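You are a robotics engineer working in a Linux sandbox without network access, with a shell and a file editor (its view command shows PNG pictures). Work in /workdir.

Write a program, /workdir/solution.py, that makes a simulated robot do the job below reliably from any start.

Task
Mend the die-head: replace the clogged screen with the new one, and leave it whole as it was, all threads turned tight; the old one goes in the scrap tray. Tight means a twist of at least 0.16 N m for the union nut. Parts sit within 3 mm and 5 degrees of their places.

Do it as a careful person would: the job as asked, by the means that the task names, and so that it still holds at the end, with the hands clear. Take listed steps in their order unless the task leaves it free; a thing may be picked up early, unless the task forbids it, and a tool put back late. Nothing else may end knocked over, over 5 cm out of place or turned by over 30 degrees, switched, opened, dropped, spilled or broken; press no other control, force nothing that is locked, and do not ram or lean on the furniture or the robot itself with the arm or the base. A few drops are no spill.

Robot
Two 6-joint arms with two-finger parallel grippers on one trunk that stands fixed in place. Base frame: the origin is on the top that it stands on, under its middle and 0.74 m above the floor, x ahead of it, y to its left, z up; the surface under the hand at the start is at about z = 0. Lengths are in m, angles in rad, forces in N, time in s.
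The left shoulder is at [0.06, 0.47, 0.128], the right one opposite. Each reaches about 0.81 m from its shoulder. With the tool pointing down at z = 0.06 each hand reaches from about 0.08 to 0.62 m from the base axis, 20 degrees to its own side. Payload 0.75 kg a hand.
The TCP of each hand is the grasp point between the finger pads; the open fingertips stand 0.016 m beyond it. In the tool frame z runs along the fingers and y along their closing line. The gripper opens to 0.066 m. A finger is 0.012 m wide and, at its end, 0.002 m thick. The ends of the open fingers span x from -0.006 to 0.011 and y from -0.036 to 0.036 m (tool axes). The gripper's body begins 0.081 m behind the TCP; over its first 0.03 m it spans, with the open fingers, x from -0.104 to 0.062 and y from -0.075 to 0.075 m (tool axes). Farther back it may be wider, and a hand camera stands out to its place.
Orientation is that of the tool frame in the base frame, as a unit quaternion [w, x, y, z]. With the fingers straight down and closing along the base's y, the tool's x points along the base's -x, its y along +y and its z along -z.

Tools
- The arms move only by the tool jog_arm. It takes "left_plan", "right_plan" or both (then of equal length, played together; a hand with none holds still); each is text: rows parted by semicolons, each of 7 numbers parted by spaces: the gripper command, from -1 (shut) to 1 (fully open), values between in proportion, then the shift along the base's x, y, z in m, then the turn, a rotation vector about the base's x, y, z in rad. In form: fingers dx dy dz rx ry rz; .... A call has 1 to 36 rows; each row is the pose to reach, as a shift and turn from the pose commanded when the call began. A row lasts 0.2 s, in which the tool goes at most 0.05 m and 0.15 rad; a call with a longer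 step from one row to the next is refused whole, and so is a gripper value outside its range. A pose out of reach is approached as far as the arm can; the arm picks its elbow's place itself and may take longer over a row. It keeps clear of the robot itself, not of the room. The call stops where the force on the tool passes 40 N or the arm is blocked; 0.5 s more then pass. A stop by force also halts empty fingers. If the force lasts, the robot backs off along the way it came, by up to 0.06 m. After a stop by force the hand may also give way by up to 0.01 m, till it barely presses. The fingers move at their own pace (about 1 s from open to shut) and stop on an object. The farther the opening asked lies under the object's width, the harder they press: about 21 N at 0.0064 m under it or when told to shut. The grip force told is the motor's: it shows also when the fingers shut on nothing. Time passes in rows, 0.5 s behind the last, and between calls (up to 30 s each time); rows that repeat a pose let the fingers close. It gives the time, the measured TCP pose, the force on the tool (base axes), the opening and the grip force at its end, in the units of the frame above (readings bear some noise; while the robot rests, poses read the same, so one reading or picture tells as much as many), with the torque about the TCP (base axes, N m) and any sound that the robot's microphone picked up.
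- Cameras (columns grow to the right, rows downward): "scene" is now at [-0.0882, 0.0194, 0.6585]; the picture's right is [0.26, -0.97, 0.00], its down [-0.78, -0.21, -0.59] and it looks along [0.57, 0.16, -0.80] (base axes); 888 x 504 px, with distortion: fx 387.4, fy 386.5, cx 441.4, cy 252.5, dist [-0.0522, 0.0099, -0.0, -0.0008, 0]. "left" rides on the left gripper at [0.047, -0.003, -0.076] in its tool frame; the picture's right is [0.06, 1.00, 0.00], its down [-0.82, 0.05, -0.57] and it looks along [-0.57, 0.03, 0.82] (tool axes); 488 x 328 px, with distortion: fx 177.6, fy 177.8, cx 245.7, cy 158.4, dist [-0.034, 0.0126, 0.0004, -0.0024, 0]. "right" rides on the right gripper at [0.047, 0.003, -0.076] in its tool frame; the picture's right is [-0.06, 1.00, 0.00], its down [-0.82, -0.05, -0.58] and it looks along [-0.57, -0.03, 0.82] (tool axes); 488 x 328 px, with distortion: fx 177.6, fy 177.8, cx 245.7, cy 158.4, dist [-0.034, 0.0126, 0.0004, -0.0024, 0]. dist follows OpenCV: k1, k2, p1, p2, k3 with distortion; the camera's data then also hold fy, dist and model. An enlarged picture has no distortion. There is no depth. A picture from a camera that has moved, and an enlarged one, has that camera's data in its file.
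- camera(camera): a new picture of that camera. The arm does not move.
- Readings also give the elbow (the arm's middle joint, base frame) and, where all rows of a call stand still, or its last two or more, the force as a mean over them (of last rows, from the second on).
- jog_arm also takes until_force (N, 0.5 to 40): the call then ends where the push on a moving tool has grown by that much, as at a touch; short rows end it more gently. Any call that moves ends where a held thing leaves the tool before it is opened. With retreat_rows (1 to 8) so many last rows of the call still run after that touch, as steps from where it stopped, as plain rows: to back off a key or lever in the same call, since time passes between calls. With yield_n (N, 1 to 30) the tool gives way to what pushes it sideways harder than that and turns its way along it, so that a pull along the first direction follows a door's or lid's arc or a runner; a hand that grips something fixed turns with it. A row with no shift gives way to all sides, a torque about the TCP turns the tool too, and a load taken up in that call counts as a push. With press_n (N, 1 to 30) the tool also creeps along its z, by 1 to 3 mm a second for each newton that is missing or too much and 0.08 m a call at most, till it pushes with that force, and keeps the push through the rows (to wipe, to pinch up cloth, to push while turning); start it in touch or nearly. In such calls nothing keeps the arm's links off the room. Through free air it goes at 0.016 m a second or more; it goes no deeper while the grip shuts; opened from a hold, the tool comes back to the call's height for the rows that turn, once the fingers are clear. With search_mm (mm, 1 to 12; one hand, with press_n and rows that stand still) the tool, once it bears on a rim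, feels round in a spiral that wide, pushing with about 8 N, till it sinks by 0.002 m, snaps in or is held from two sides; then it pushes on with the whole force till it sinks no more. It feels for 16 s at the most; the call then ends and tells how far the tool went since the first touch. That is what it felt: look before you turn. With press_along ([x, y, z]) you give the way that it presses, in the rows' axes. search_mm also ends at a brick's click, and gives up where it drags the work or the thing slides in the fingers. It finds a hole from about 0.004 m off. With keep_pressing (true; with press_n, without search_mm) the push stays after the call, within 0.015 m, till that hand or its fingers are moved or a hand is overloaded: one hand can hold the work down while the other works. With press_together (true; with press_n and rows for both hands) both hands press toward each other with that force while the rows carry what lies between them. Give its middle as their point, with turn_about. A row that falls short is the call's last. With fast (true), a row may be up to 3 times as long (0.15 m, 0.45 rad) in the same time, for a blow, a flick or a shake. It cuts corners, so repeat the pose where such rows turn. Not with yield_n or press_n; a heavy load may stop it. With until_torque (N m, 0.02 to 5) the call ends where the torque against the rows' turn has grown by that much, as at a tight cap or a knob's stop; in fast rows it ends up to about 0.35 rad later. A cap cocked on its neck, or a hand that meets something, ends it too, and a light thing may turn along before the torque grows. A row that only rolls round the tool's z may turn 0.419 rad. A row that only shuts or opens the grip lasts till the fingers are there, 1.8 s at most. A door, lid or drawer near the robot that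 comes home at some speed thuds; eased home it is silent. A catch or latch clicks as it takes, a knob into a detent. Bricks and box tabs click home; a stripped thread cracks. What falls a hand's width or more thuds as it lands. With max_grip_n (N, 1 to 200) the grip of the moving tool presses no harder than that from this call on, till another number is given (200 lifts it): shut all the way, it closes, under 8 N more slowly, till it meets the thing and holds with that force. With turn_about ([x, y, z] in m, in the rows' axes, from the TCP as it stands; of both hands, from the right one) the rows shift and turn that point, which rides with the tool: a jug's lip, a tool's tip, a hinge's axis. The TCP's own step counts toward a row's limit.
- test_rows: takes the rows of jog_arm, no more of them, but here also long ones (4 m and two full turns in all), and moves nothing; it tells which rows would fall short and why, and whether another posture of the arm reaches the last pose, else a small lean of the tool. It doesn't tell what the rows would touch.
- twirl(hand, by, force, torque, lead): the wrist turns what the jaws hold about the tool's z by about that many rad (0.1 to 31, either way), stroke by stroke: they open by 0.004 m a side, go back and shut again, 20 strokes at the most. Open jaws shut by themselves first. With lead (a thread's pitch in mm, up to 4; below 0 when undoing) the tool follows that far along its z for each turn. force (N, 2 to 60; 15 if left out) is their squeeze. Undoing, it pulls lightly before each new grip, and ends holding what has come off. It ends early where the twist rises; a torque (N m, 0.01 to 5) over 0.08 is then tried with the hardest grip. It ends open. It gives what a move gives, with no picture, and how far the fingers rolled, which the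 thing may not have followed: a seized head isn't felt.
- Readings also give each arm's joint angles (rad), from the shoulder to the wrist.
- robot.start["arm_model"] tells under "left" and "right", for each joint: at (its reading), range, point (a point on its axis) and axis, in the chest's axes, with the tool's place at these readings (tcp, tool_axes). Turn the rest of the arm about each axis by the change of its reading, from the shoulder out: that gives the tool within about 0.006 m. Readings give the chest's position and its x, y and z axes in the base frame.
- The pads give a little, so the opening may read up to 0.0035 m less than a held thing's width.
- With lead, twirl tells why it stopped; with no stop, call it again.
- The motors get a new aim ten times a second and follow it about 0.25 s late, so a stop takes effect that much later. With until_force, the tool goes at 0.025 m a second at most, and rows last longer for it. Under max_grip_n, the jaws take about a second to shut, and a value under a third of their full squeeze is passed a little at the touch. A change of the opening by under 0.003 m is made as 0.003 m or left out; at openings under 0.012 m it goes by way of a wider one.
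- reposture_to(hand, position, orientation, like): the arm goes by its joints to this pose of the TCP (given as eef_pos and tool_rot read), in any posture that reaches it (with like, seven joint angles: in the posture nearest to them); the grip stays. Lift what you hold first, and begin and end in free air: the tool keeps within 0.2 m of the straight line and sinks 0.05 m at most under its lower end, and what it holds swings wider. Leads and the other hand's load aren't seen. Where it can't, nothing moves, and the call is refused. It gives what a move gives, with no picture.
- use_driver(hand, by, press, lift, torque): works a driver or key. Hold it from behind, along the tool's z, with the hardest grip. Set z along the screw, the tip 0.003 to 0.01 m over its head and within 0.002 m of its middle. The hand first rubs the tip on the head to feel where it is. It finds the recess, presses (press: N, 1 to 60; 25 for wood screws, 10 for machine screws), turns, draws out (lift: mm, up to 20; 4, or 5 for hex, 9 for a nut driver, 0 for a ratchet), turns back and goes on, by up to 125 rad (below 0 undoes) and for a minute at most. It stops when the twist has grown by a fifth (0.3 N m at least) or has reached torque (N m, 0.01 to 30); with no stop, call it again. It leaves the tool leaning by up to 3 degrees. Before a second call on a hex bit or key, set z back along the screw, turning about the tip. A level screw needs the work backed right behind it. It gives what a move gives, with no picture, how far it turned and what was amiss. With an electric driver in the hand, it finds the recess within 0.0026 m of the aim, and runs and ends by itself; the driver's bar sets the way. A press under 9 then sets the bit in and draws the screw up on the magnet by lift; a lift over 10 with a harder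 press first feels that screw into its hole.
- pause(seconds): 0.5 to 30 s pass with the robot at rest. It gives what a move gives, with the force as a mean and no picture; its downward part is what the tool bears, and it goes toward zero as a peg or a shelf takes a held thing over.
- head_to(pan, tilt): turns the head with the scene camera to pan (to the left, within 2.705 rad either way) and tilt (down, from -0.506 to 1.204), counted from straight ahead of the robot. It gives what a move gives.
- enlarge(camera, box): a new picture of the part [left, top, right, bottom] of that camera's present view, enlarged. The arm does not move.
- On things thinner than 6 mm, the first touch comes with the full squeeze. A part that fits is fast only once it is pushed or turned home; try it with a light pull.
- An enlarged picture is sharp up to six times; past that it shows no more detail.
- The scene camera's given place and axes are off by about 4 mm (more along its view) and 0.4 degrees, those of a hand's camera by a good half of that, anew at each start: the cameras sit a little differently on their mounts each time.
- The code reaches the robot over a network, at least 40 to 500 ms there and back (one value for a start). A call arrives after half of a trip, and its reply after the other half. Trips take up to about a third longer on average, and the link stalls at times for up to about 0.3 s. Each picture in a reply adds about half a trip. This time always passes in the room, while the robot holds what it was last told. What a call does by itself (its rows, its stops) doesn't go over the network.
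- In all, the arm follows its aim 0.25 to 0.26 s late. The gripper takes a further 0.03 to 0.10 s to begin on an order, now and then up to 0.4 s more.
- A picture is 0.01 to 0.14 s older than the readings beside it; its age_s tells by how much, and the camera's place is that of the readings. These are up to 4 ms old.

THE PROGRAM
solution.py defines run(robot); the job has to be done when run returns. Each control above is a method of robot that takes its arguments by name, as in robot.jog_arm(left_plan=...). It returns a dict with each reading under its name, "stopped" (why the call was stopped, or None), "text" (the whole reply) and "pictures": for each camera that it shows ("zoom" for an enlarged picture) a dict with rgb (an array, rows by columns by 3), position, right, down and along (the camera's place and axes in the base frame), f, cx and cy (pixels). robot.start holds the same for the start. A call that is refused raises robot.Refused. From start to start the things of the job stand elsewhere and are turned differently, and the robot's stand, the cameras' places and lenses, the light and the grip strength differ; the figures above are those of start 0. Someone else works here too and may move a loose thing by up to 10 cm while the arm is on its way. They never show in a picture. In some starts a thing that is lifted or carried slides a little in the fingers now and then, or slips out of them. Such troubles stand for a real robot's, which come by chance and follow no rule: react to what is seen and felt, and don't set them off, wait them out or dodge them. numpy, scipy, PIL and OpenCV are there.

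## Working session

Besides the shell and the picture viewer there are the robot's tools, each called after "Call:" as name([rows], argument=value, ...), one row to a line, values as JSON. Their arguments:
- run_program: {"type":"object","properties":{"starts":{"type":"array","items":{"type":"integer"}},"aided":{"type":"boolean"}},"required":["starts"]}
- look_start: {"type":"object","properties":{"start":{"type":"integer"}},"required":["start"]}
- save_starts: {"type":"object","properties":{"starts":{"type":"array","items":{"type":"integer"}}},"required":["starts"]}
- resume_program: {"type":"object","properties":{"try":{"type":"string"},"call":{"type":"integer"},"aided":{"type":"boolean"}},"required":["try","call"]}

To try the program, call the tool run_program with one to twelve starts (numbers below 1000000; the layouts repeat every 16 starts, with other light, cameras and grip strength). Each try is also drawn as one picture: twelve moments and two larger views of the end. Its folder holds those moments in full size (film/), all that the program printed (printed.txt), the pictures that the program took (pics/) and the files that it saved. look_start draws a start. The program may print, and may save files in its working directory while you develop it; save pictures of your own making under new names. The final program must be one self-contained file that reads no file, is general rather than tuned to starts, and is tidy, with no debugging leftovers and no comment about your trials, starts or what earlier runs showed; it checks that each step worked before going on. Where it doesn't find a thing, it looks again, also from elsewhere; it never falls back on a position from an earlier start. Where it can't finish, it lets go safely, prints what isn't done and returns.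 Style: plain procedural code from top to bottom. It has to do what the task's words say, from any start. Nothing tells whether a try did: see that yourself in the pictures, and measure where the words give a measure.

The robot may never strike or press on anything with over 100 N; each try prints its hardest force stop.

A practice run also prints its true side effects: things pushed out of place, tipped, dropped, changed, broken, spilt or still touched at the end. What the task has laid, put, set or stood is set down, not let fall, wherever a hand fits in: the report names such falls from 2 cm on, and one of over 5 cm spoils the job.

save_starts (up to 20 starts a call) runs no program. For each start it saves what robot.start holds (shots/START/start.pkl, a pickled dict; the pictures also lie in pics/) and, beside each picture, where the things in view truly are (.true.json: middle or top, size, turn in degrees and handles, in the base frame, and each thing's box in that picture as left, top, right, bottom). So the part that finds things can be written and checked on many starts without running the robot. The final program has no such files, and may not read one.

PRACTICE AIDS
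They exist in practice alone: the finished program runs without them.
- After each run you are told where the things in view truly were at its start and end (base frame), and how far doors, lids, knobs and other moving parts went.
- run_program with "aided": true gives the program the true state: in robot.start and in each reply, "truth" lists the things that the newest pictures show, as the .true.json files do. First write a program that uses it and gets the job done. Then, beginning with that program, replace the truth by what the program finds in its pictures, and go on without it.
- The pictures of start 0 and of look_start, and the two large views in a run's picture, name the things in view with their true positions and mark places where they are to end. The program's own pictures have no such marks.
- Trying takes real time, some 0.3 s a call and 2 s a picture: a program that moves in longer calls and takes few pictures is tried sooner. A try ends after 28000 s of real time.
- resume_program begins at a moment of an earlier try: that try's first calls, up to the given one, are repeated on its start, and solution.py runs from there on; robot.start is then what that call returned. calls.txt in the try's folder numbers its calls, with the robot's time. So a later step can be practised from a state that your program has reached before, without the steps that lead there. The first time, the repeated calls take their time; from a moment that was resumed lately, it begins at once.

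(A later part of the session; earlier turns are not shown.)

View /workdir/my/sheet0.png

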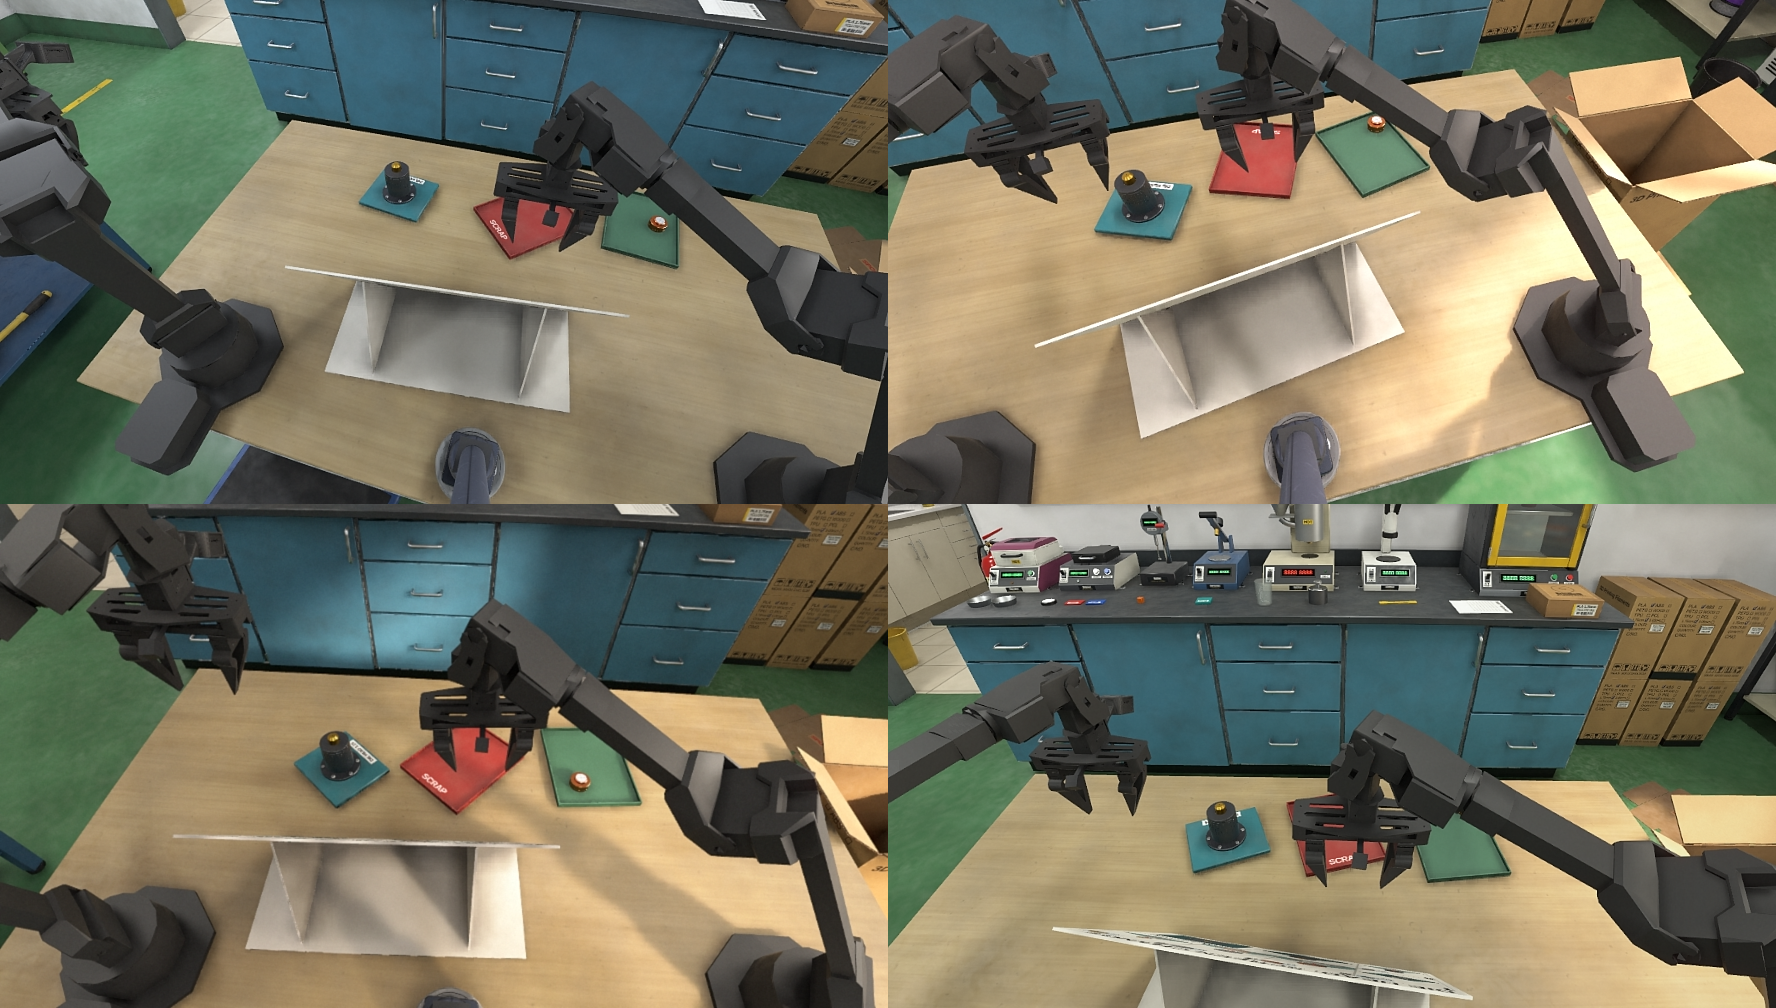

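View /workdir/my/sheet1.png

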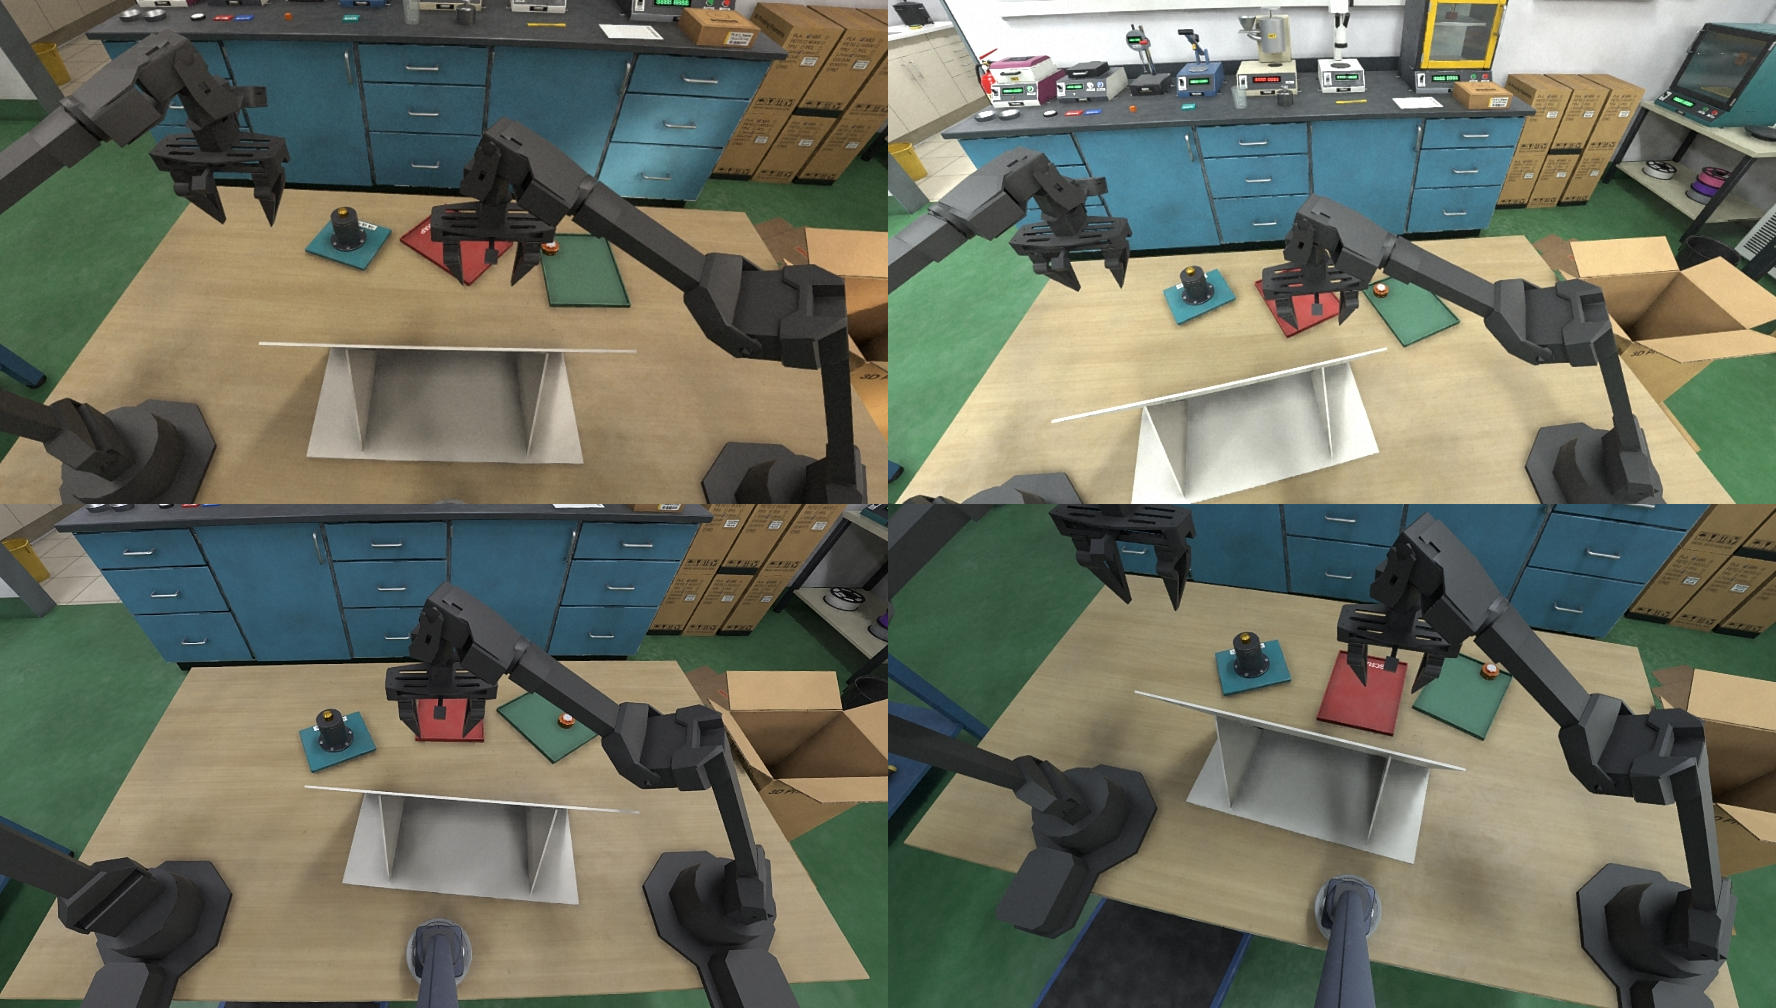

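View /workdir/my/sheet2.png

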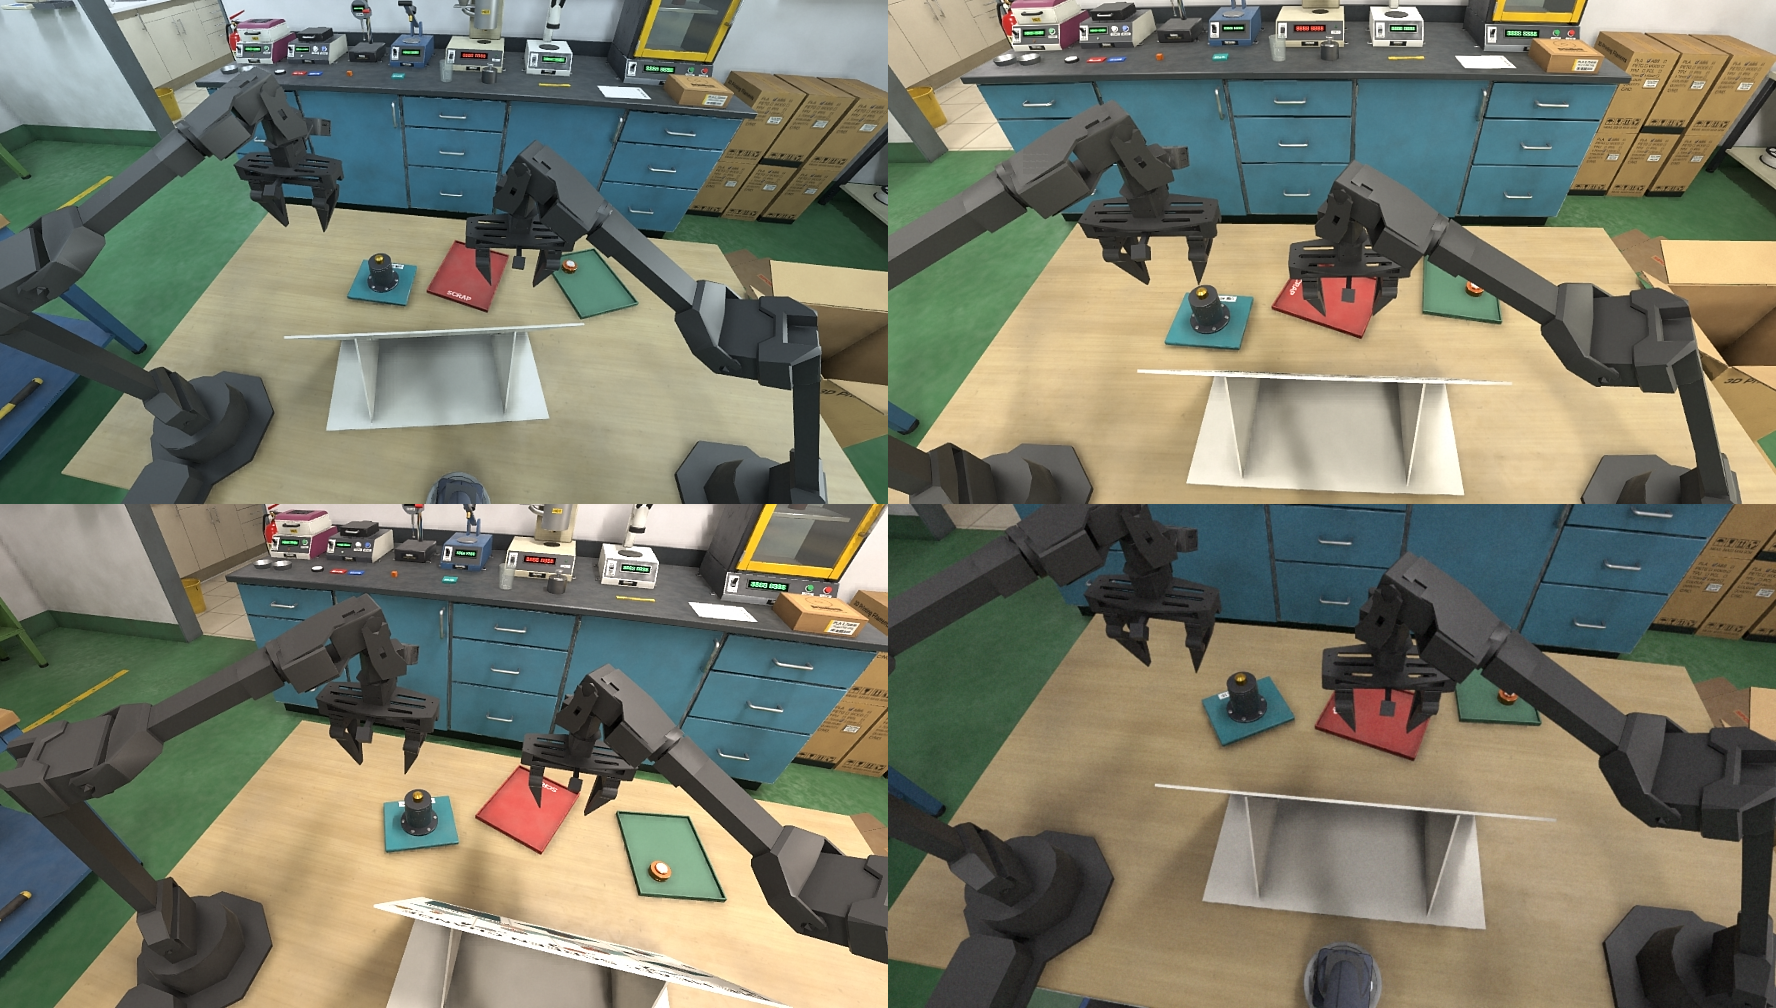

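View /workdir/my/sheet3.png

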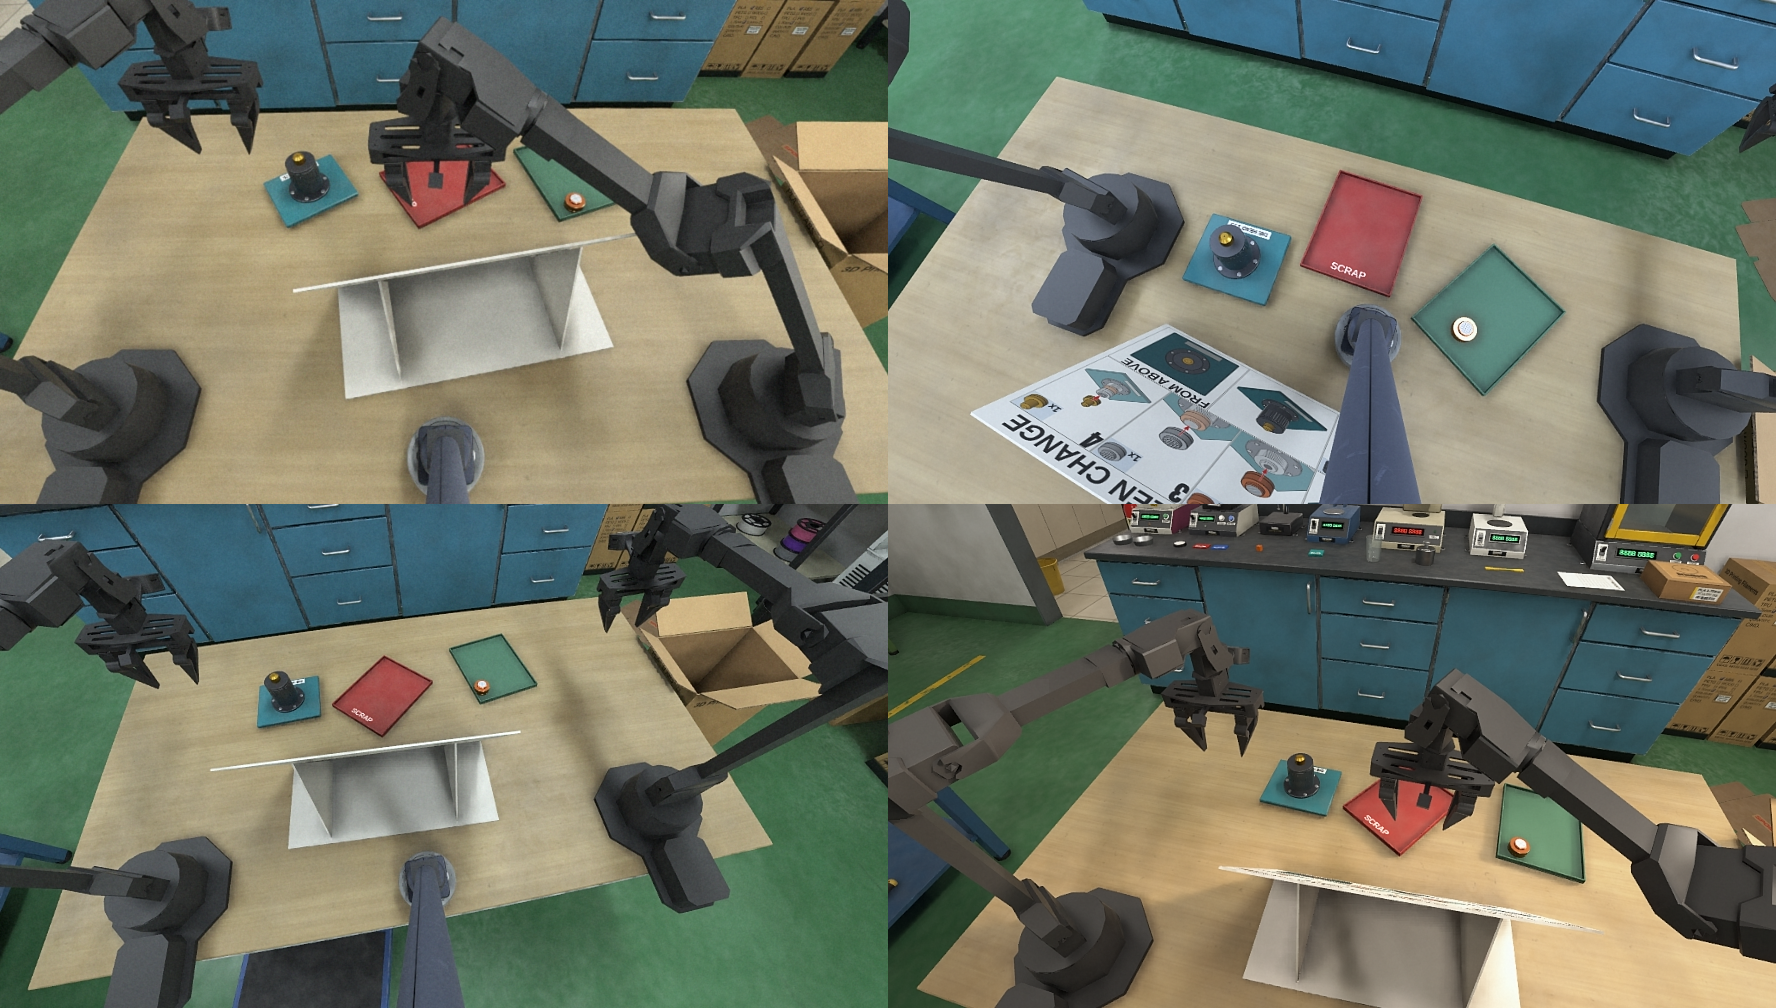

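```bash
cd /workdir; python3 -c "
import json,pickle
for i in range(16):
    s=pickle.load(open(f'shots/{i}/start.pkl','rb'))
    print('==',i,s['left_eef_pos'],s['right_eef_pos'],s['head pan, tilt'],s['chest position'],s['arm_model']['left']['point'][0],s['pictures']['scene']['position'])
    seen={}
    for c in ['scene','left','right']:
        for t in json.load(open(f'shots/{i}/pics/000_{c}.true.json'))['things']:
            if 'centre' in t: seen[t['name']]=t
    for n,t in sorted(seen.items()): print('   ',n,t['centre'],t['size'],t['yaw'],t['tilt'],t['foot_top_z'])
"
```

```text
== 0 [0.1889, 0.7042, 0.2992] [0.2858, -0.0233, 0.2311] [0.264, 0.934] [-0.0, -0.0, 0.1279] [0.06, 0.47, -0.048] [-0.0882  0.0194  0.6585]
    die head leaflet [0.197, 0.076, 0.133] [0.42, 0.193, 0.265] 96.0 0 [0.0, 0.265]
    die head stand [0.523, 0.289, 0.02] [0.15, 0.13, 0.039] 82.0 0 [0.0, 0.039]
    new screen [0.583, -0.304, 0.015] [0.038, 0.038, 0.021] -24.0 0 [0.004, 0.025]
    scrap tray [0.53, -0.018, 0.006] [0.16, 0.2, 0.012] -139.0 0 [0.0, 0.012]
    spares tray [0.579, -0.27, 0.006] [0.16, 0.2, 0.012] 85.0 0 [0.0, 0.012]
    strand die [0.523, 0.289, 0.083] [0.038, 0.038, 0.034] 82.0 0 [0.066, 0.1]
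    union nut [0.523, 0.289, 0.053] [0.055, 0.055, 0.062] 82.0 0 [0.022, 0.084]
== 1 [0.3564, 0.218, 0.2331] [0.349, -0.0412, 0.2313] [-0.239, 0.997] [0.0001, -0.0001, 0.128] [0.06, 0.47, -0.048] [-0.0915 -0.0167  0.6541]
    die head leaflet [0.203, 0.026, 0.133] [0.42, 0.193, 0.265] 99.0 0 [0.0, 0.265]
    die head stand [0.497, 0.202, 0.02] [0.15, 0.13, 0.039] 69.0 0 [0.0, 0.039]
    new screen [0.608, -0.293, 0.015] [0.038, 0.038, 0.021] -160.0 0 [0.004, 0.025]
    scrap tray [0.577, -0.031, 0.006] [0.16, 0.2, 0.012] 70.0 0 [0.0, 0.012]
    spares tray [0.54, -0.261, 0.006] [0.16, 0.2, 0.012] 104.0 0 [0.0, 0.012]
    strand die [0.497, 0.202, 0.083] [0.038, 0.038, 0.034] 69.0 0 [0.066, 0.1]
    union nut [0.497, 0.202, 0.053] [0.055, 0.055, 0.062] 69.0 0 [0.022, 0.084]
== 2 [0.2791, 0.3127, 0.3576] [0.2865, -0.0142, 0.2309] [0.082, 0.862] [0.0001, 0.0, 0.1281] [0.06, 0.47, -0.048] [-0.082   0.0064  0.664 ]
    die head leaflet [0.191, 0.109, 0.133] [0.42, 0.193, 0.265] 93.0 0 [0.0, 0.265]
    die head stand [0.44, 0.249, 0.02] [0.15, 0.13, 0.039] 49.0 0 [0.0, 0.039]
    new screen [0.438, -0.222, 0.015] [0.038, 0.038, 0.021] 7.0 0 [0.004, 0.025]
    scrap tray [0.477, 0.007, 0.006] [0.16, 0.2, 0.012] -131.0 0 [0.0, 0.012]
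    spares tray [0.489, -0.246, 0.006] [0.16, 0.2, 0.012] 96.0 0 [0.0, 0.012]
    strand die [0.44, 0.249, 0.083] [0.038, 0.038, 0.034] 49.0 0 [0.066, 0.1]
    union nut [0.44, 0.249, 0.053] [0.055, 0.055, 0.062] 49.0 0 [0.022, 0.084]
== 3 [0.3963, 0.3379, 0.2338] [0.2854, -0.0246, 0.2314] [0.026, 0.651] [0.0001, 0.0002, 0.128] [0.06, 0.47, -0.048] [-0.0722  0.0023  0.6816]
    die head leaflet [0.201, 0.08, 0.133] [0.42, 0.193, 0.265] 82.0 0 [0.0, 0.265]
    die head stand [0.537, 0.226, 0.02] [0.15, 0.13, 0.039] 112.0 0 [0.0, 0.039]
    scrap tray [0.568, 0.01, 0.006] [0.16, 0.2, 0.012] -74.0 0 [0.0, 0.012]
    spares tray [0.548, -0.233, 0.006] [0.16, 0.2, 0.012] 96.0 0 [0.0, 0.012]
    strand die [0.537, 0.226, 0.083] [0.038, 0.038, 0.034] 112.0 0 [0.066, 0.1]
    union nut [0.537, 0.226, 0.053] [0.055, 0.055, 0.062] 112.0 0 [0.022, 0.084]
== 4 [0.3017, 0.2909, 0.3151] [0.2857, -0.0255, 0.231] [0.072, 0.824] [-0.0001, 0.0001, 0.128] [0.06, 0.47, -0.048] [-0.0799  0.0058  0.667 ]
    die head leaflet [0.206, 0.019, 0.133] [0.42, 0.193, 0.265] 93.0 0 [0.0, 0.265]
    die head stand [0.557, 0.259, 0.02] [0.15, 0.13, 0.039] 72.0 0 [0.0, 0.039]
    new screen [0.565, -0.187, 0.015] [0.038, 0.038, 0.021] -78.0 0 [0.004, 0.025]
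    scrap tray [0.574, 0.019, 0.006] [0.16, 0.2, 0.012] 143.0 0 [0.0, 0.012]
    spares tray [0.515, -0.248, 0.006] [0.16, 0.2, 0.012] 93.0 0 [0.0, 0.012]
    strand die [0.557, 0.259, 0.083] [0.038, 0.038, 0.034] 72.0 0 [0.066, 0.1]
    union nut [0.557, 0.259, 0.053] [0.055, 0.055, 0.062] 72.0 0 [0.022, 0.084]
== 5 [0.3439, 0.3238, 0.2886] [0.2861, -0.028, 0.2313] [-0.093, 0.714] [-0.0001, 0.0, 0.128] [0.06, 0.47, -0.048] [-0.0747 -0.0079  0.6759]
    die head leaflet [0.215, 0.103, 0.133] [0.42, 0.193, 0.265] 99.0 0 [0.0, 0.265]
    die head stand [0.566, 0.267, 0.02] [0.15, 0.13, 0.039] 119.0 0 [0.0, 0.039]
    new screen [0.535, -0.197, 0.015] [0.038, 0.038, 0.021] 68.0 0 [0.004, 0.025]
    scrap tray [0.541, 0.013, 0.006] [0.16, 0.2, 0.012] 115.0 0 [0.0, 0.012]
    spares tray [0.488, -0.257, 0.006] [0.16, 0.2, 0.012] 110.0 0 [0.0, 0.012]
    strand die [0.566, 0.267, 0.083] [0.038, 0.038, 0.034] 119.0 0 [0.066, 0.1]
    union nut [0.566, 0.267, 0.053] [0.055, 0.055, 0.062] 119.0 0 [0.022, 0.084]
== 6 [0.2509, 0.7803, 0.2663] [0.2869, -0.0104, 0.2313] [-0.021, 0.923] [-0.0001, -0.0002, 0.128] [0.06, 0.47, -0.048] [-0.085  -0.0016  0.6594]
    die head leaflet [0.193, -0.047, 0.133] [0.42, 0.193, 0.265] 84.0 0 [0.0, 0.265]
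    die head stand [0.451, 0.231, 0.02] [0.15, 0.13, 0.039] 114.0 0 [0.0, 0.039]
    new screen [0.497, -0.313, 0.015] [0.038, 0.038, 0.021] -97.0 0 [0.004, 0.025]
    scrap tray [0.546, -0.035, 0.006] [0.16, 0.2, 0.012] 88.0 0 [0.0, 0.012]
    spares tray [0.504, -0.271, 0.006] [0.16, 0.2, 0.012] 123.0 0 [0.0, 0.012]
    strand die [0.451, 0.231, 0.083] [0.038, 0.038, 0.034] 114.0 0 [0.066, 0.1]
    union nut [0.451, 0.231, 0.053] [0.055, 0.055, 0.062] 114.0 0 [0.022, 0.084]
== 7 [0.2754, 0.3154, 0.3318] [0.287, -0.0045, 0.2312] [0.211, 1.04] [0.0, 0.0, 0.1278] [0.06, 0.47, -0.048] [-0.0938  0.0142  0.651 ]
    die head leaflet [0.208, 0.106, 0.133] [0.42, 0.193, 0.265] 86.0 0 [0.0, 0.265]
    die head stand [0.464, 0.301, 0.02] [0.15, 0.13, 0.039] 119.0 0 [0.0, 0.039]
    new screen [0.557, -0.224, 0.015] [0.038, 0.038, 0.021] -93.0 0 [0.004, 0.025]
    scrap tray [0.45, 0.043, 0.006] [0.16, 0.2, 0.012] 87.0 0 [0.0, 0.012]
    spares tray [0.494, -0.171, 0.006] [0.16, 0.2, 0.012] 71.0 0 [0.0, 0.012]
    strand die [0.464, 0.301, 0.083] [0.038, 0.038, 0.034] 119.0 0 [0.066, 0.1]
    union nut [0.464, 0.301, 0.053] [0.055, 0.055, 0.062] 119.0 0 [0.022, 0.084]
== 8 [0.3025, 0.2904, 0.3301] [0.2834, -0.0456, 0.2688] [0.15, 0.785] [-0.0001, 0.0001, 0.1281] [0.06, 0.47, -0.048] [-0.0787  0.0123  0.6703]
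    die head leaflet [0.224, 0.069, 0.133] [0.42, 0.193, 0.265] 101.0 0 [0.0, 0.265]
    die head stand [0.451, 0.244, 0.02] [0.15, 0.13, 0.039] 89.0 0 [0.0, 0.039]
    new screen [0.57, -0.236, 0.015] [0.038, 0.038, 0.021] -62.0 0 [0.004, 0.025]
    scrap tray [0.515, 0.027, 0.006] [0.16, 0.2, 0.012] -104.0 0 [0.0, 0.012]
    spares tray [0.532, -0.282, 0.006] [0.16, 0.2, 0.012] 113.0 0 [0.0, 0.012]
    strand die [0.451, 0.244, 0.083] [0.038, 0.038, 0.034] 89.0 0 [0.066, 0.1]
    union nut [0.451, 0.244, 0.053] [0.055, 0.055, 0.062] 89.0 0 [0.022, 0.084]
== 9 [0.2812, 0.2158, 0.2994] [0.2873, -0.0208, 0.2313] [0.026, 0.759] [-0.0, 0.0001, 0.128] [0.06, 0.47, -0.048] [-0.0767  0.0022  0.6723]
    die head leaflet [0.208, 0.015, 0.133] [0.42, 0.193, 0.265] 89.0 0 [0.0, 0.265]
    die head stand [0.422, 0.257, 0.02] [0.15, 0.13, 0.039] 86.0 0 [0.0, 0.039]
    new screen [0.512, -0.3, 0.015] [0.038, 0.038, 0.021] -87.0 0 [0.004, 0.025]
    scrap tray [0.496, 0.015, 0.006] [0.16, 0.2, 0.012] 159.0 0 [0.0, 0.012]
    spares tray [0.535, -0.273, 0.006] [0.16, 0.2, 0.012] 81.0 0 [0.0, 0.012]
    strand die [0.422, 0.257, 0.083] [0.038, 0.038, 0.034] 86.0 0 [0.066, 0.1]
    union nut [0.422, 0.257, 0.053] [0.055, 0.055, 0.062] 86.0 0 [0.022, 0.084]
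== 10 [0.2885, 0.2061, 0.3083] [0.347, -0.0555, 0.231] [0.265, 0.738] [0.0001, -0.0, 0.128] [0.06, 0.47, -0.048] [-0.0786  0.022   0.6741]
    die head leaflet [0.158, -0.061, 0.133] [0.42, 0.193, 0.265] 90.0 0 [0.0, 0.265]
    die head stand [0.416, 0.205, 0.02] [0.15, 0.13, 0.039] 113.0 0 [0.0, 0.039]
    new screen [0.417, -0.283, 0.015] [0.038, 0.038, 0.021] 3.0 0 [0.004, 0.025]
    scrap tray [0.528, -0.019, 0.006] [0.16, 0.2, 0.012] 68.0 0 [0.0, 0.012]
    spares tray [0.471, -0.306, 0.006] [0.16, 0.2, 0.012] 99.0 0 [0.0, 0.012]
    strand die [0.416, 0.205, 0.083] [0.038, 0.038, 0.034] 113.0 0 [0.066, 0.1]
    union nut [0.416, 0.205, 0.053] [0.055, 0.055, 0.062] 113.0 0 [0.022, 0.084]
== 11 [0.3193, 0.2707, 0.2705] [0.2859, -0.0203, 0.2313] [0.129, 0.951] [-0.0, -0.0001, 0.1279] [0.06, 0.47, -0.048] [-0.0873  0.0095  0.6572]
    die head leaflet [0.191, 0.014, 0.133] [0.42, 0.193, 0.265] 92.0 0 [0.0, 0.265]
    die head stand [0.468, 0.244, 0.02] [0.15, 0.13, 0.039] 125.0 0 [0.0, 0.039]
    new screen [0.572, -0.274, 0.015] [0.038, 0.038, 0.021] 111.0 0 [0.004, 0.025]
    scrap tray [0.493, -0.012, 0.006] [0.16, 0.2, 0.012] 165.0 0 [0.0, 0.012]
    strand die [0.468, 0.244, 0.083] [0.038, 0.038, 0.034] 125.0 0 [0.066, 0.1]
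    union nut [0.468, 0.244, 0.053] [0.055, 0.055, 0.062] 125.0 0 [0.022, 0.084]
== 12 [0.3476, 0.2852, 0.2687] [0.2873, -0.0034, 0.233] [-0.012, 0.99] [-0.0001, -0.0, 0.1278] [0.06, 0.47, -0.048] [-0.0891 -0.0008  0.6544]
    die head leaflet [0.217, -0.044, 0.133] [0.42, 0.193, 0.265] 100.0 0 [0.0, 0.265]
    die head stand [0.494, 0.258, 0.02] [0.15, 0.13, 0.039] 122.0 0 [0.0, 0.039]
    new screen [0.445, -0.255, 0.015] [0.038, 0.038, 0.021] 20.0 0 [0.004, 0.025]
    scrap tray [0.515, -0.002, 0.006] [0.16, 0.2, 0.012] -149.0 0 [0.0, 0.012]
    spares tray [0.528, -0.263, 0.006] [0.16, 0.2, 0.012] 109.0 0 [0.0, 0.012]
    strand die [0.494, 0.258, 0.083] [0.038, 0.038, 0.034] 122.0 0 [0.066, 0.1]
    union nut [0.494, 0.258, 0.053] [0.055, 0.055, 0.062] 122.0 0 [0.022, 0.084]
== 13 [0.2891, 0.4265, 0.3156] [0.3949, -0.4695, 0.2025] [0.311, 1.201] [-0.0, 0.0001, 0.1281] [0.06, 0.47, -0.048] [-0.1063  0.0173  0.641 ]
    die head stand [0.067, 0.247, 0.02] [0.15, 0.13, 0.039] 90.0 0 [0.0, 0.039]
    new screen [0.062, -0.144, 0.015] [0.038, 0.038, 0.021] -104.0 0 [0.004, 0.025]
    strand die [0.067, 0.247, 0.083] [0.038, 0.038, 0.034] 90.0 0 [0.066, 0.1]
    union nut [0.067, 0.247, 0.053] [0.055, 0.055, 0.062] 90.0 0 [0.022, 0.084]
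== 14 [0.3698, 0.3742, 0.2341] [0.3949, -0.4703, 0.2027] [-0.182, 1.068] [0.0001, 0.0003, 0.1281] [0.06, 0.47, -0.048] [-0.0952 -0.0119  0.6491]
    die head leaflet [0.198, 0.047, 0.133] [0.42, 0.193, 0.265] 88.0 0 [0.0, 0.265]
    die head stand [0.479, 0.271, 0.02] [0.15, 0.13, 0.039] 93.0 0 [0.0, 0.039]
    new screen [0.43, -0.204, 0.015] [0.038, 0.038, 0.021] 80.0 0 [0.004, 0.025]
    scrap tray [0.461, 0.04, 0.006] [0.16, 0.2, 0.012] -135.0 0 [0.0, 0.012]
    spares tray [0.501, -0.248, 0.006] [0.16, 0.2, 0.012] 101.0 0 [0.0, 0.012]
    strand die [0.479, 0.271, 0.083] [0.038, 0.038, 0.034] 93.0 0 [0.066, 0.1]
    union nut [0.479, 0.271, 0.053] [0.055, 0.055, 0.062] 93.0 0 [0.022, 0.084]
== 15 [0.3552, 0.3057, 0.2342] [0.2859, -0.0225, 0.2312] [0.232, 0.763] [-0.0, 0.0001, 0.128] [0.06, 0.47, -0.048] [-0.079   0.0192  0.6721]
    die head leaflet [0.187, -0.004, 0.133] [0.42, 0.193, 0.265] 92.0 0 [0.0, 0.265]
    die head stand [0.484, 0.22, 0.02] [0.15, 0.13, 0.039] 87.0 0 [0.0, 0.039]
    new screen [0.422, -0.235, 0.015] [0.038, 0.038, 0.021] -39.0 0 [0.004, 0.025]
    scrap tray [0.485, -0.002, 0.006] [0.16, 0.2, 0.012] -125.0 0 [0.0, 0.012]
    spares tray [0.483, -0.286, 0.006] [0.16, 0.2, 0.012] 82.0 0 [0.0, 0.012]
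    strand die [0.484, 0.22, 0.083] [0.038, 0.038, 0.034] 87.0 0 [0.066, 0.1]
    union nut [0.484, 0.22, 0.053] [0.055, 0.055, 0.062] 87.0 0 [0.022, 0.084]
```

```bash
cd /workdir; cat > solution.py <<'EOF'
import numpy as np
def run(robot):
    r=robot.enlarge(camera="scene", box=[290,200,410,310]); print(r['text']); print({k:v for k,v in r['pictures']['zoom'].items() if k!='rgb'}, r['pictures']['zoom']['rgb'].shape, list(r.keys()))
    r=robot.enlarge(camera="scene", box=[500,285,648,369]); print({k:v for k,v in r['pictures']['zoom'].items() if k!='rgb'}, r['pictures']['zoom']['rgb'].shape)
    r=robot.head_to(pan=2.6, tilt=1.2); print(r['text'], list(r.keys()), list(r['pictures'].keys()))
    r=robot.enlarge(camera="scene", box=[200,50,700,400])
    r=robot.enlarge(camera="right", box=[160,80,330,200]); print({k:v for k,v in r['pictures']['zoom'].items() if k!='rgb'}, r['pictures']['zoom']['rgb'].shape)
    print([m for m in dir(robot) if not m.startswith('_')])
EOF
```

```text
(no output)
```

Call:
run_program(starts=[13], aided=true)

```text
start 13: the program ran to its end; ended at 3 s after 5 calls; force stops 0; side effects: none; picture: runs/002_start13/film.png
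truly, at the start (base frame, m): die head stand middle [0.067, 0.247, 0.02], turned 90.0 degrees; new screen middle [0.062, -0.144, 0.015], turned -104.0 degrees; strand die middle [0.067, 0.247, 0.083], turned 90.0 degrees; union nut middle [0.067, 0.247, 0.053], turned 90.0 degrees; scrap tray top [0.183, 0.058, 0.004], turned -92.0 degrees
truly, at the end (base frame, m): die head stand middle [0.067, 0.247, 0.02], turned 90.0 degrees; strand die middle [0.067, 0.247, 0.083], turned 90.0 degrees; union nut middle [0.067, 0.247, 0.053], turned 90.0 degrees
4.54 times; it has an f, cx and cy of its own
{'position': array([-0.1063,  0.0173,  0.641 ]), 'right': array([ 0.3064, -0.9519,  0.    ]), 'down': array([-0.8872, -0.2856, -0.3624]), 'along': array([ 0.3449,  0.111 , -0.932 ]), 'f': 1819.0, 'cx': 861.6, 'cy': 240.7, 'age_s': 0.112} (505, 888, 3) ['stopped', 'text', '4.54 times; it has an f, cx and cy of its own', 'truth', 'pictures']
{'position': array([-0.1063,  0.0173,  0.641 ]), 'right': array([ 0.3064, -0.9519,  0.    ]), 'down': array([-0.8872, -0.2856, -0.3624]), 'along': array([ 0.3449,  0.111 , -0.932 ]), 'f': 2340.8, 'cx': -343.2, 'cy': -191.0, 'age_s': 0.102} (505, 888, 3)
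t: 2.8
left_eef_pos: [0.2889, 0.4263, 0.3158]
left_tool_rot: [-0.009, 0.0, 1.0, 0.002]
left_contact_force: [-1.2, -0.9, -2.7]
left_torque: [0.05, -0.08, 0.1]
left_opening: 0.066
left_gripper_force: 0.0
left_joint angles: [0.188, -0.363, 0.0, 1.644, 0.0, 1.88, 0.188]
left_elbow: [0.01, 0.4801, 0.4301]
right_eef_pos: [0.3949, -0.4697, 0.2025]
right_tool_rot: [-0.009, 0.001, 1.0, -0.002]
right_contact_force: [1.0, -0.1, 0.7]
right_torque: [0.05, 0.01, 0.04]
right_opening: 0.066
right_gripper_force: 0.1
right_joint angles: [0.002, -0.065, 0.0, 1.733, -0.003, 1.492, 0.003]
right_elbow: [0.1, -0.47, 0.4309]
chest position: [-0.0, 0.0001, 0.1281]
chest axes: [[1.0, 0.0, 0.0], [0.0, 1.0, 0.0], [0.0, 0.0, 1.0]]
head pan, tilt: [2.602, 1.199] ['stopped', 'text', 't', 'left_eef_pos', 'left_tool_rot', 'left_contact_force', 'left_torque', 'left_opening', 'left_gripper_force', 'left_joint angles', 'left_elbow', 'right_eef_pos', 'right_tool_rot', 'right_contact_force', 'right_torque', 'right_opening', 'right_gripper_force', 'right_joint angles', 'right_elbow', 'chest position', 'chest axes', 'head pan, tilt', 'truth', 'pictures'] []
{'position': array([ 0.3489, -0.4675,  0.2779]), 'right': array([ 0.0619,  0.9981, -0.0019]), 'down': array([ 0.8269, -0.0503,  0.5601]), 'along': array([ 0.5589, -0.0363, -0.8284]), 'f': 478.6, 'cx': 244.9, 'cy': 214.3, 'age_s': 0.127} (327, 488, 3)
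['Refused', 'start']
```

```bash
cd /workdir; ls -R runs/002_start13; cat runs/002_start13/calls.txt
```

```text
runs/002_start13:
calls.txt
film
film.png
pics
printed.txt
solution.py

runs/002_start13/film:
00_0s.png
01_0s.png
02_0s.png
03_0s.png
04_0s.png
05_0s.png
06_3s.png
07_3s.png
08_3s.png
09_3s.png
10_3s.png
11_3s.png

runs/002_start13/pics:
000_left.json
000_left.png
000_right.json
000_right.png
000_scene.json
000_scene.png
001_zoom.json
001_zoom.png
002_zoom.json
002_zoom.png
004_zoom.json
004_zoom.png
005_zoom.json
005_zoom.png
1 0.1 s enlarge
2 0.1 s enlarge
3 2.8 s head_to
4 2.8 s enlarge
5 2.9 s enlarge
```

View /workdir/runs/002_start13/film.png

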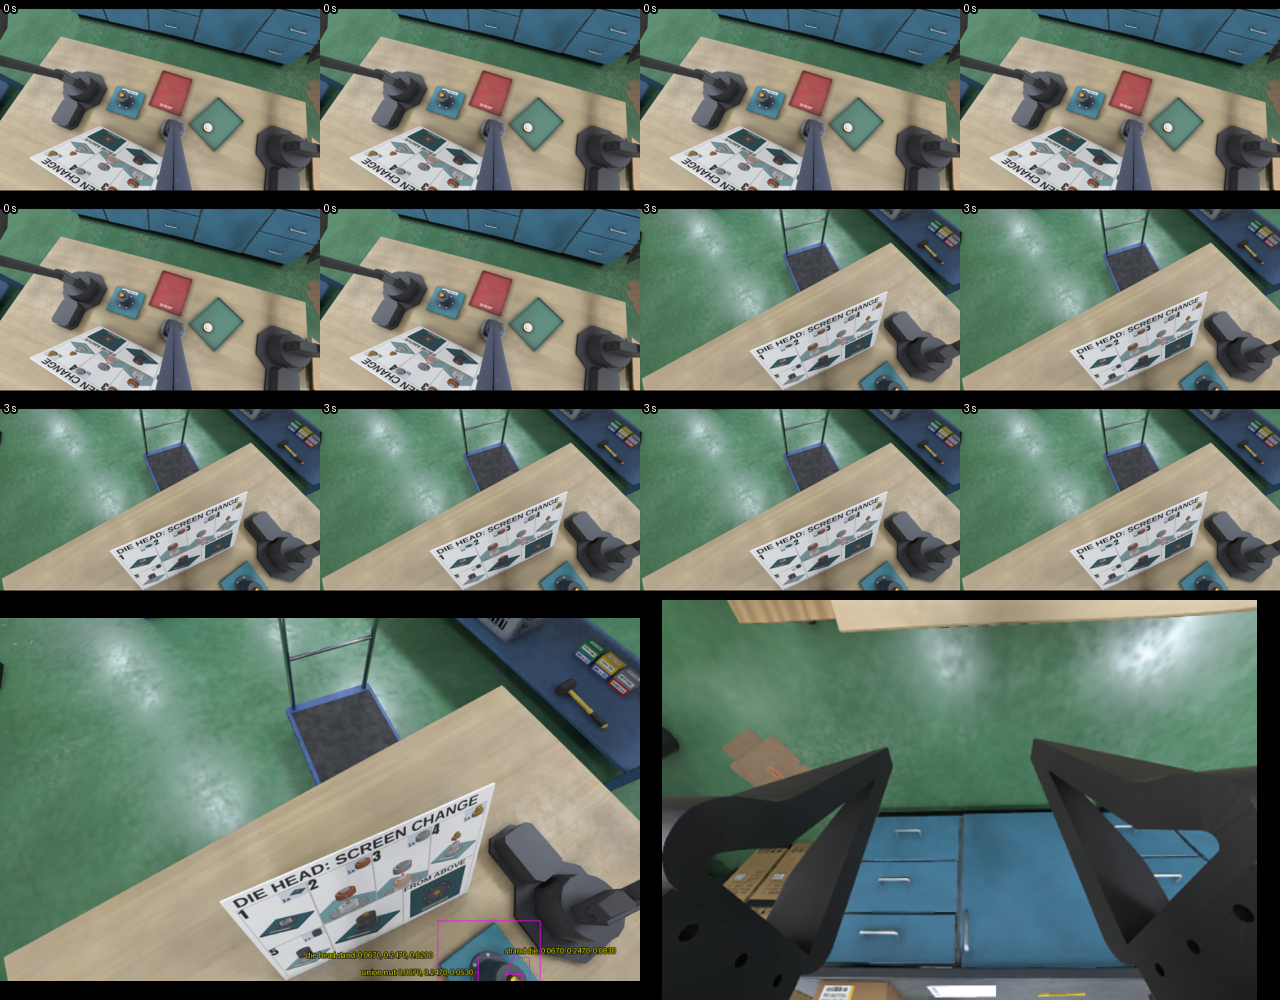

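```bash
cd /workdir; cat > solution.py <<'EOF'
import numpy as np
def run(robot):
    r=robot.head_to(pan=2.6, tilt=1.2)
    for box in ([295,330,455,500],[400,290,560,480],[490,250,640,450],[560,220,700,430]):
        r=robot.enlarge(camera="scene", box=box); print({k:v for k,v in r['pictures']['zoom'].items() if k!='rgb'}, r['pictures']['zoom']['rgb'].shape)
EOF
python3 -c "
from PIL import Image
a=Image.open('runs/002_start13/pics/001_zoom.png');b=Image.open('runs/002_start13/pics/002_zoom.png')
W=Image.new('RGB',(1200,505));W.paste(a.crop((140,0,740,505)),(0,0));W.paste(b.crop((140,0,740,505)),(600,0));W.save('my/a.png')"
```

```text
(no output)
```

Call:
run_program(starts=[13], aided=true)

```text
start 13: the program ran to its end; ended at 3 s after 5 calls; force stops 0; side effects: none; picture: runs/003_start13/film.png
truly, at the start (base frame, m): die head stand middle [0.067, 0.247, 0.02], turned 90.0 degrees; new screen middle [0.062, -0.144, 0.015], turned -104.0 degrees; strand die middle [0.067, 0.247, 0.083], turned 90.0 degrees; union nut middle [0.067, 0.247, 0.053], turned 90.0 degrees; scrap tray top [0.183, 0.058, 0.004], turned -92.0 degrees
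truly, at the end (base frame, m): die head stand middle [0.067, 0.247, 0.02], turned 90.0 degrees; strand die middle [0.067, 0.247, 0.083], turned 90.0 degrees; union nut middle [0.067, 0.247, 0.053], turned 90.0 degrees
{'position': array([-0.2083,  0.0291,  0.641 ]), 'right': array([0.5163, 0.8564, 0.    ]), 'down': array([ 0.7981, -0.4812, -0.3626]), 'along': array([-0.3105,  0.1872, -0.9319]), 'f': 1145.1, 'cx': 638.2, 'cy': -222.7, 'age_s': 0.117} (505, 888, 3)
{'position': array([-0.2083,  0.0291,  0.641 ]), 'right': array([0.5163, 0.8564, 0.    ]), 'down': array([ 0.7981, -0.4812, -0.3626]), 'along': array([-0.3105,  0.1872, -0.9319]), 'f': 1034.9, 'cx': 341.5, 'cy': -97.2, 'age_s': 0.107} (505, 888, 3)
{'position': array([-0.2083,  0.0291,  0.641 ]), 'right': array([0.5163, 0.8564, 0.    ]), 'down': array([ 0.7981, -0.4812, -0.3626]), 'along': array([-0.3105,  0.1872, -0.9319]), 'f': 983.5, 'cx': 133.8, 'cy': 6.0, 'age_s': 0.098} (505, 888, 3)
{'position': array([-0.2083,  0.0291,  0.641 ]), 'right': array([0.5163, 0.8564, 0.    ]), 'down': array([ 0.7981, -0.4812, -0.3626]), 'along': array([-0.3105,  0.1872, -0.9319]), 'f': 931.7, 'cx': -5.5, 'cy': 77.4, 'age_s': 0.098} (505, 888, 3)
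```

View /workdir/my/a.png

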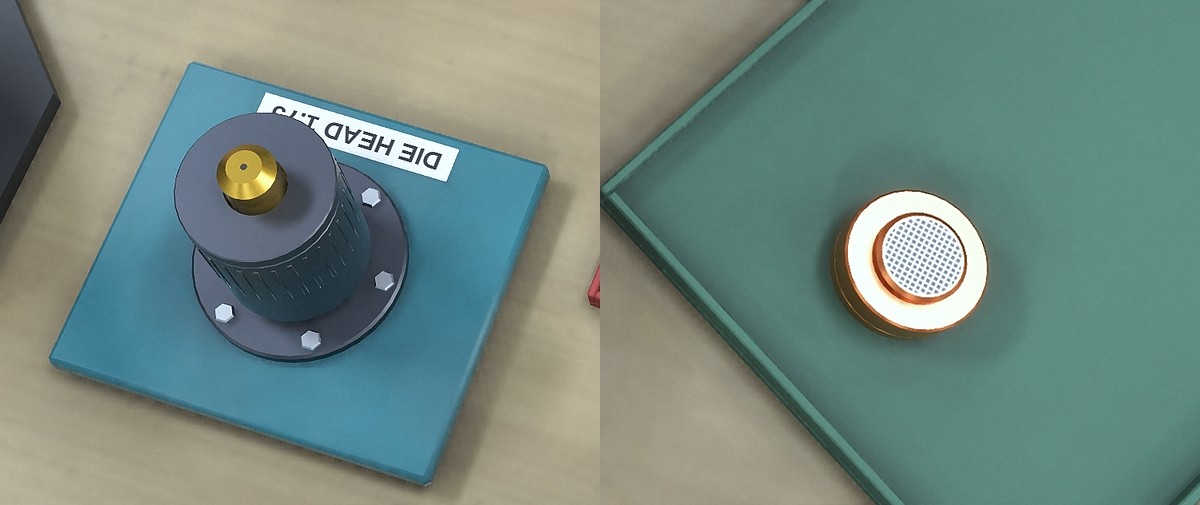

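```bash
cd /workdir; python3 -c "
import cv2,json,numpy as np,glob
# corners of leaflet in normalized coords from film (640 px wide version)
fs=sorted(glob.glob('runs/003_start13/pics/*zoom.png'))
j0=json.load(open('runs/003_start13/pics/000_scene.json'))
K=np.array([[j0['f'],0,j0['cx']],[0,j0['fy'],j0['cy']],[0,0,1]])
c=np.array([[219,900-618],[495,783-618],[470,893-618],[282,985-618]],float)*888/640
n=cv2.undistortPoints(c[:,None],K,np.array(j0['dist']))[:,0]
dst=np.array([[50,30],[1550,30],[1550,980],[50,980]],np.float32)
out=np.zeros((1020,1600,3),np.uint8)
for f in fs:
    j=json.load(open(f[:-3]+'json')); im=cv2.imread(f)
    src=(n*j['f']+[j['cx'],j['cy']]).astype(np.float32)
    H=cv2.getPerspectiveTransform(src,dst)
    w=cv2.warpPerspective(im,H,(1600,1020),flags=cv2.INTER_CUBIC); m=cv2.warpPerspective(np.ones(im.shape[:2],np.uint8),H,(1600,1020))
    m=cv2.erode(m,np.ones((9,9)))>0
    out[m]=w[m]
cv2.imwrite('my/leaflet.png',out)
"
```

```text
(no output)
```

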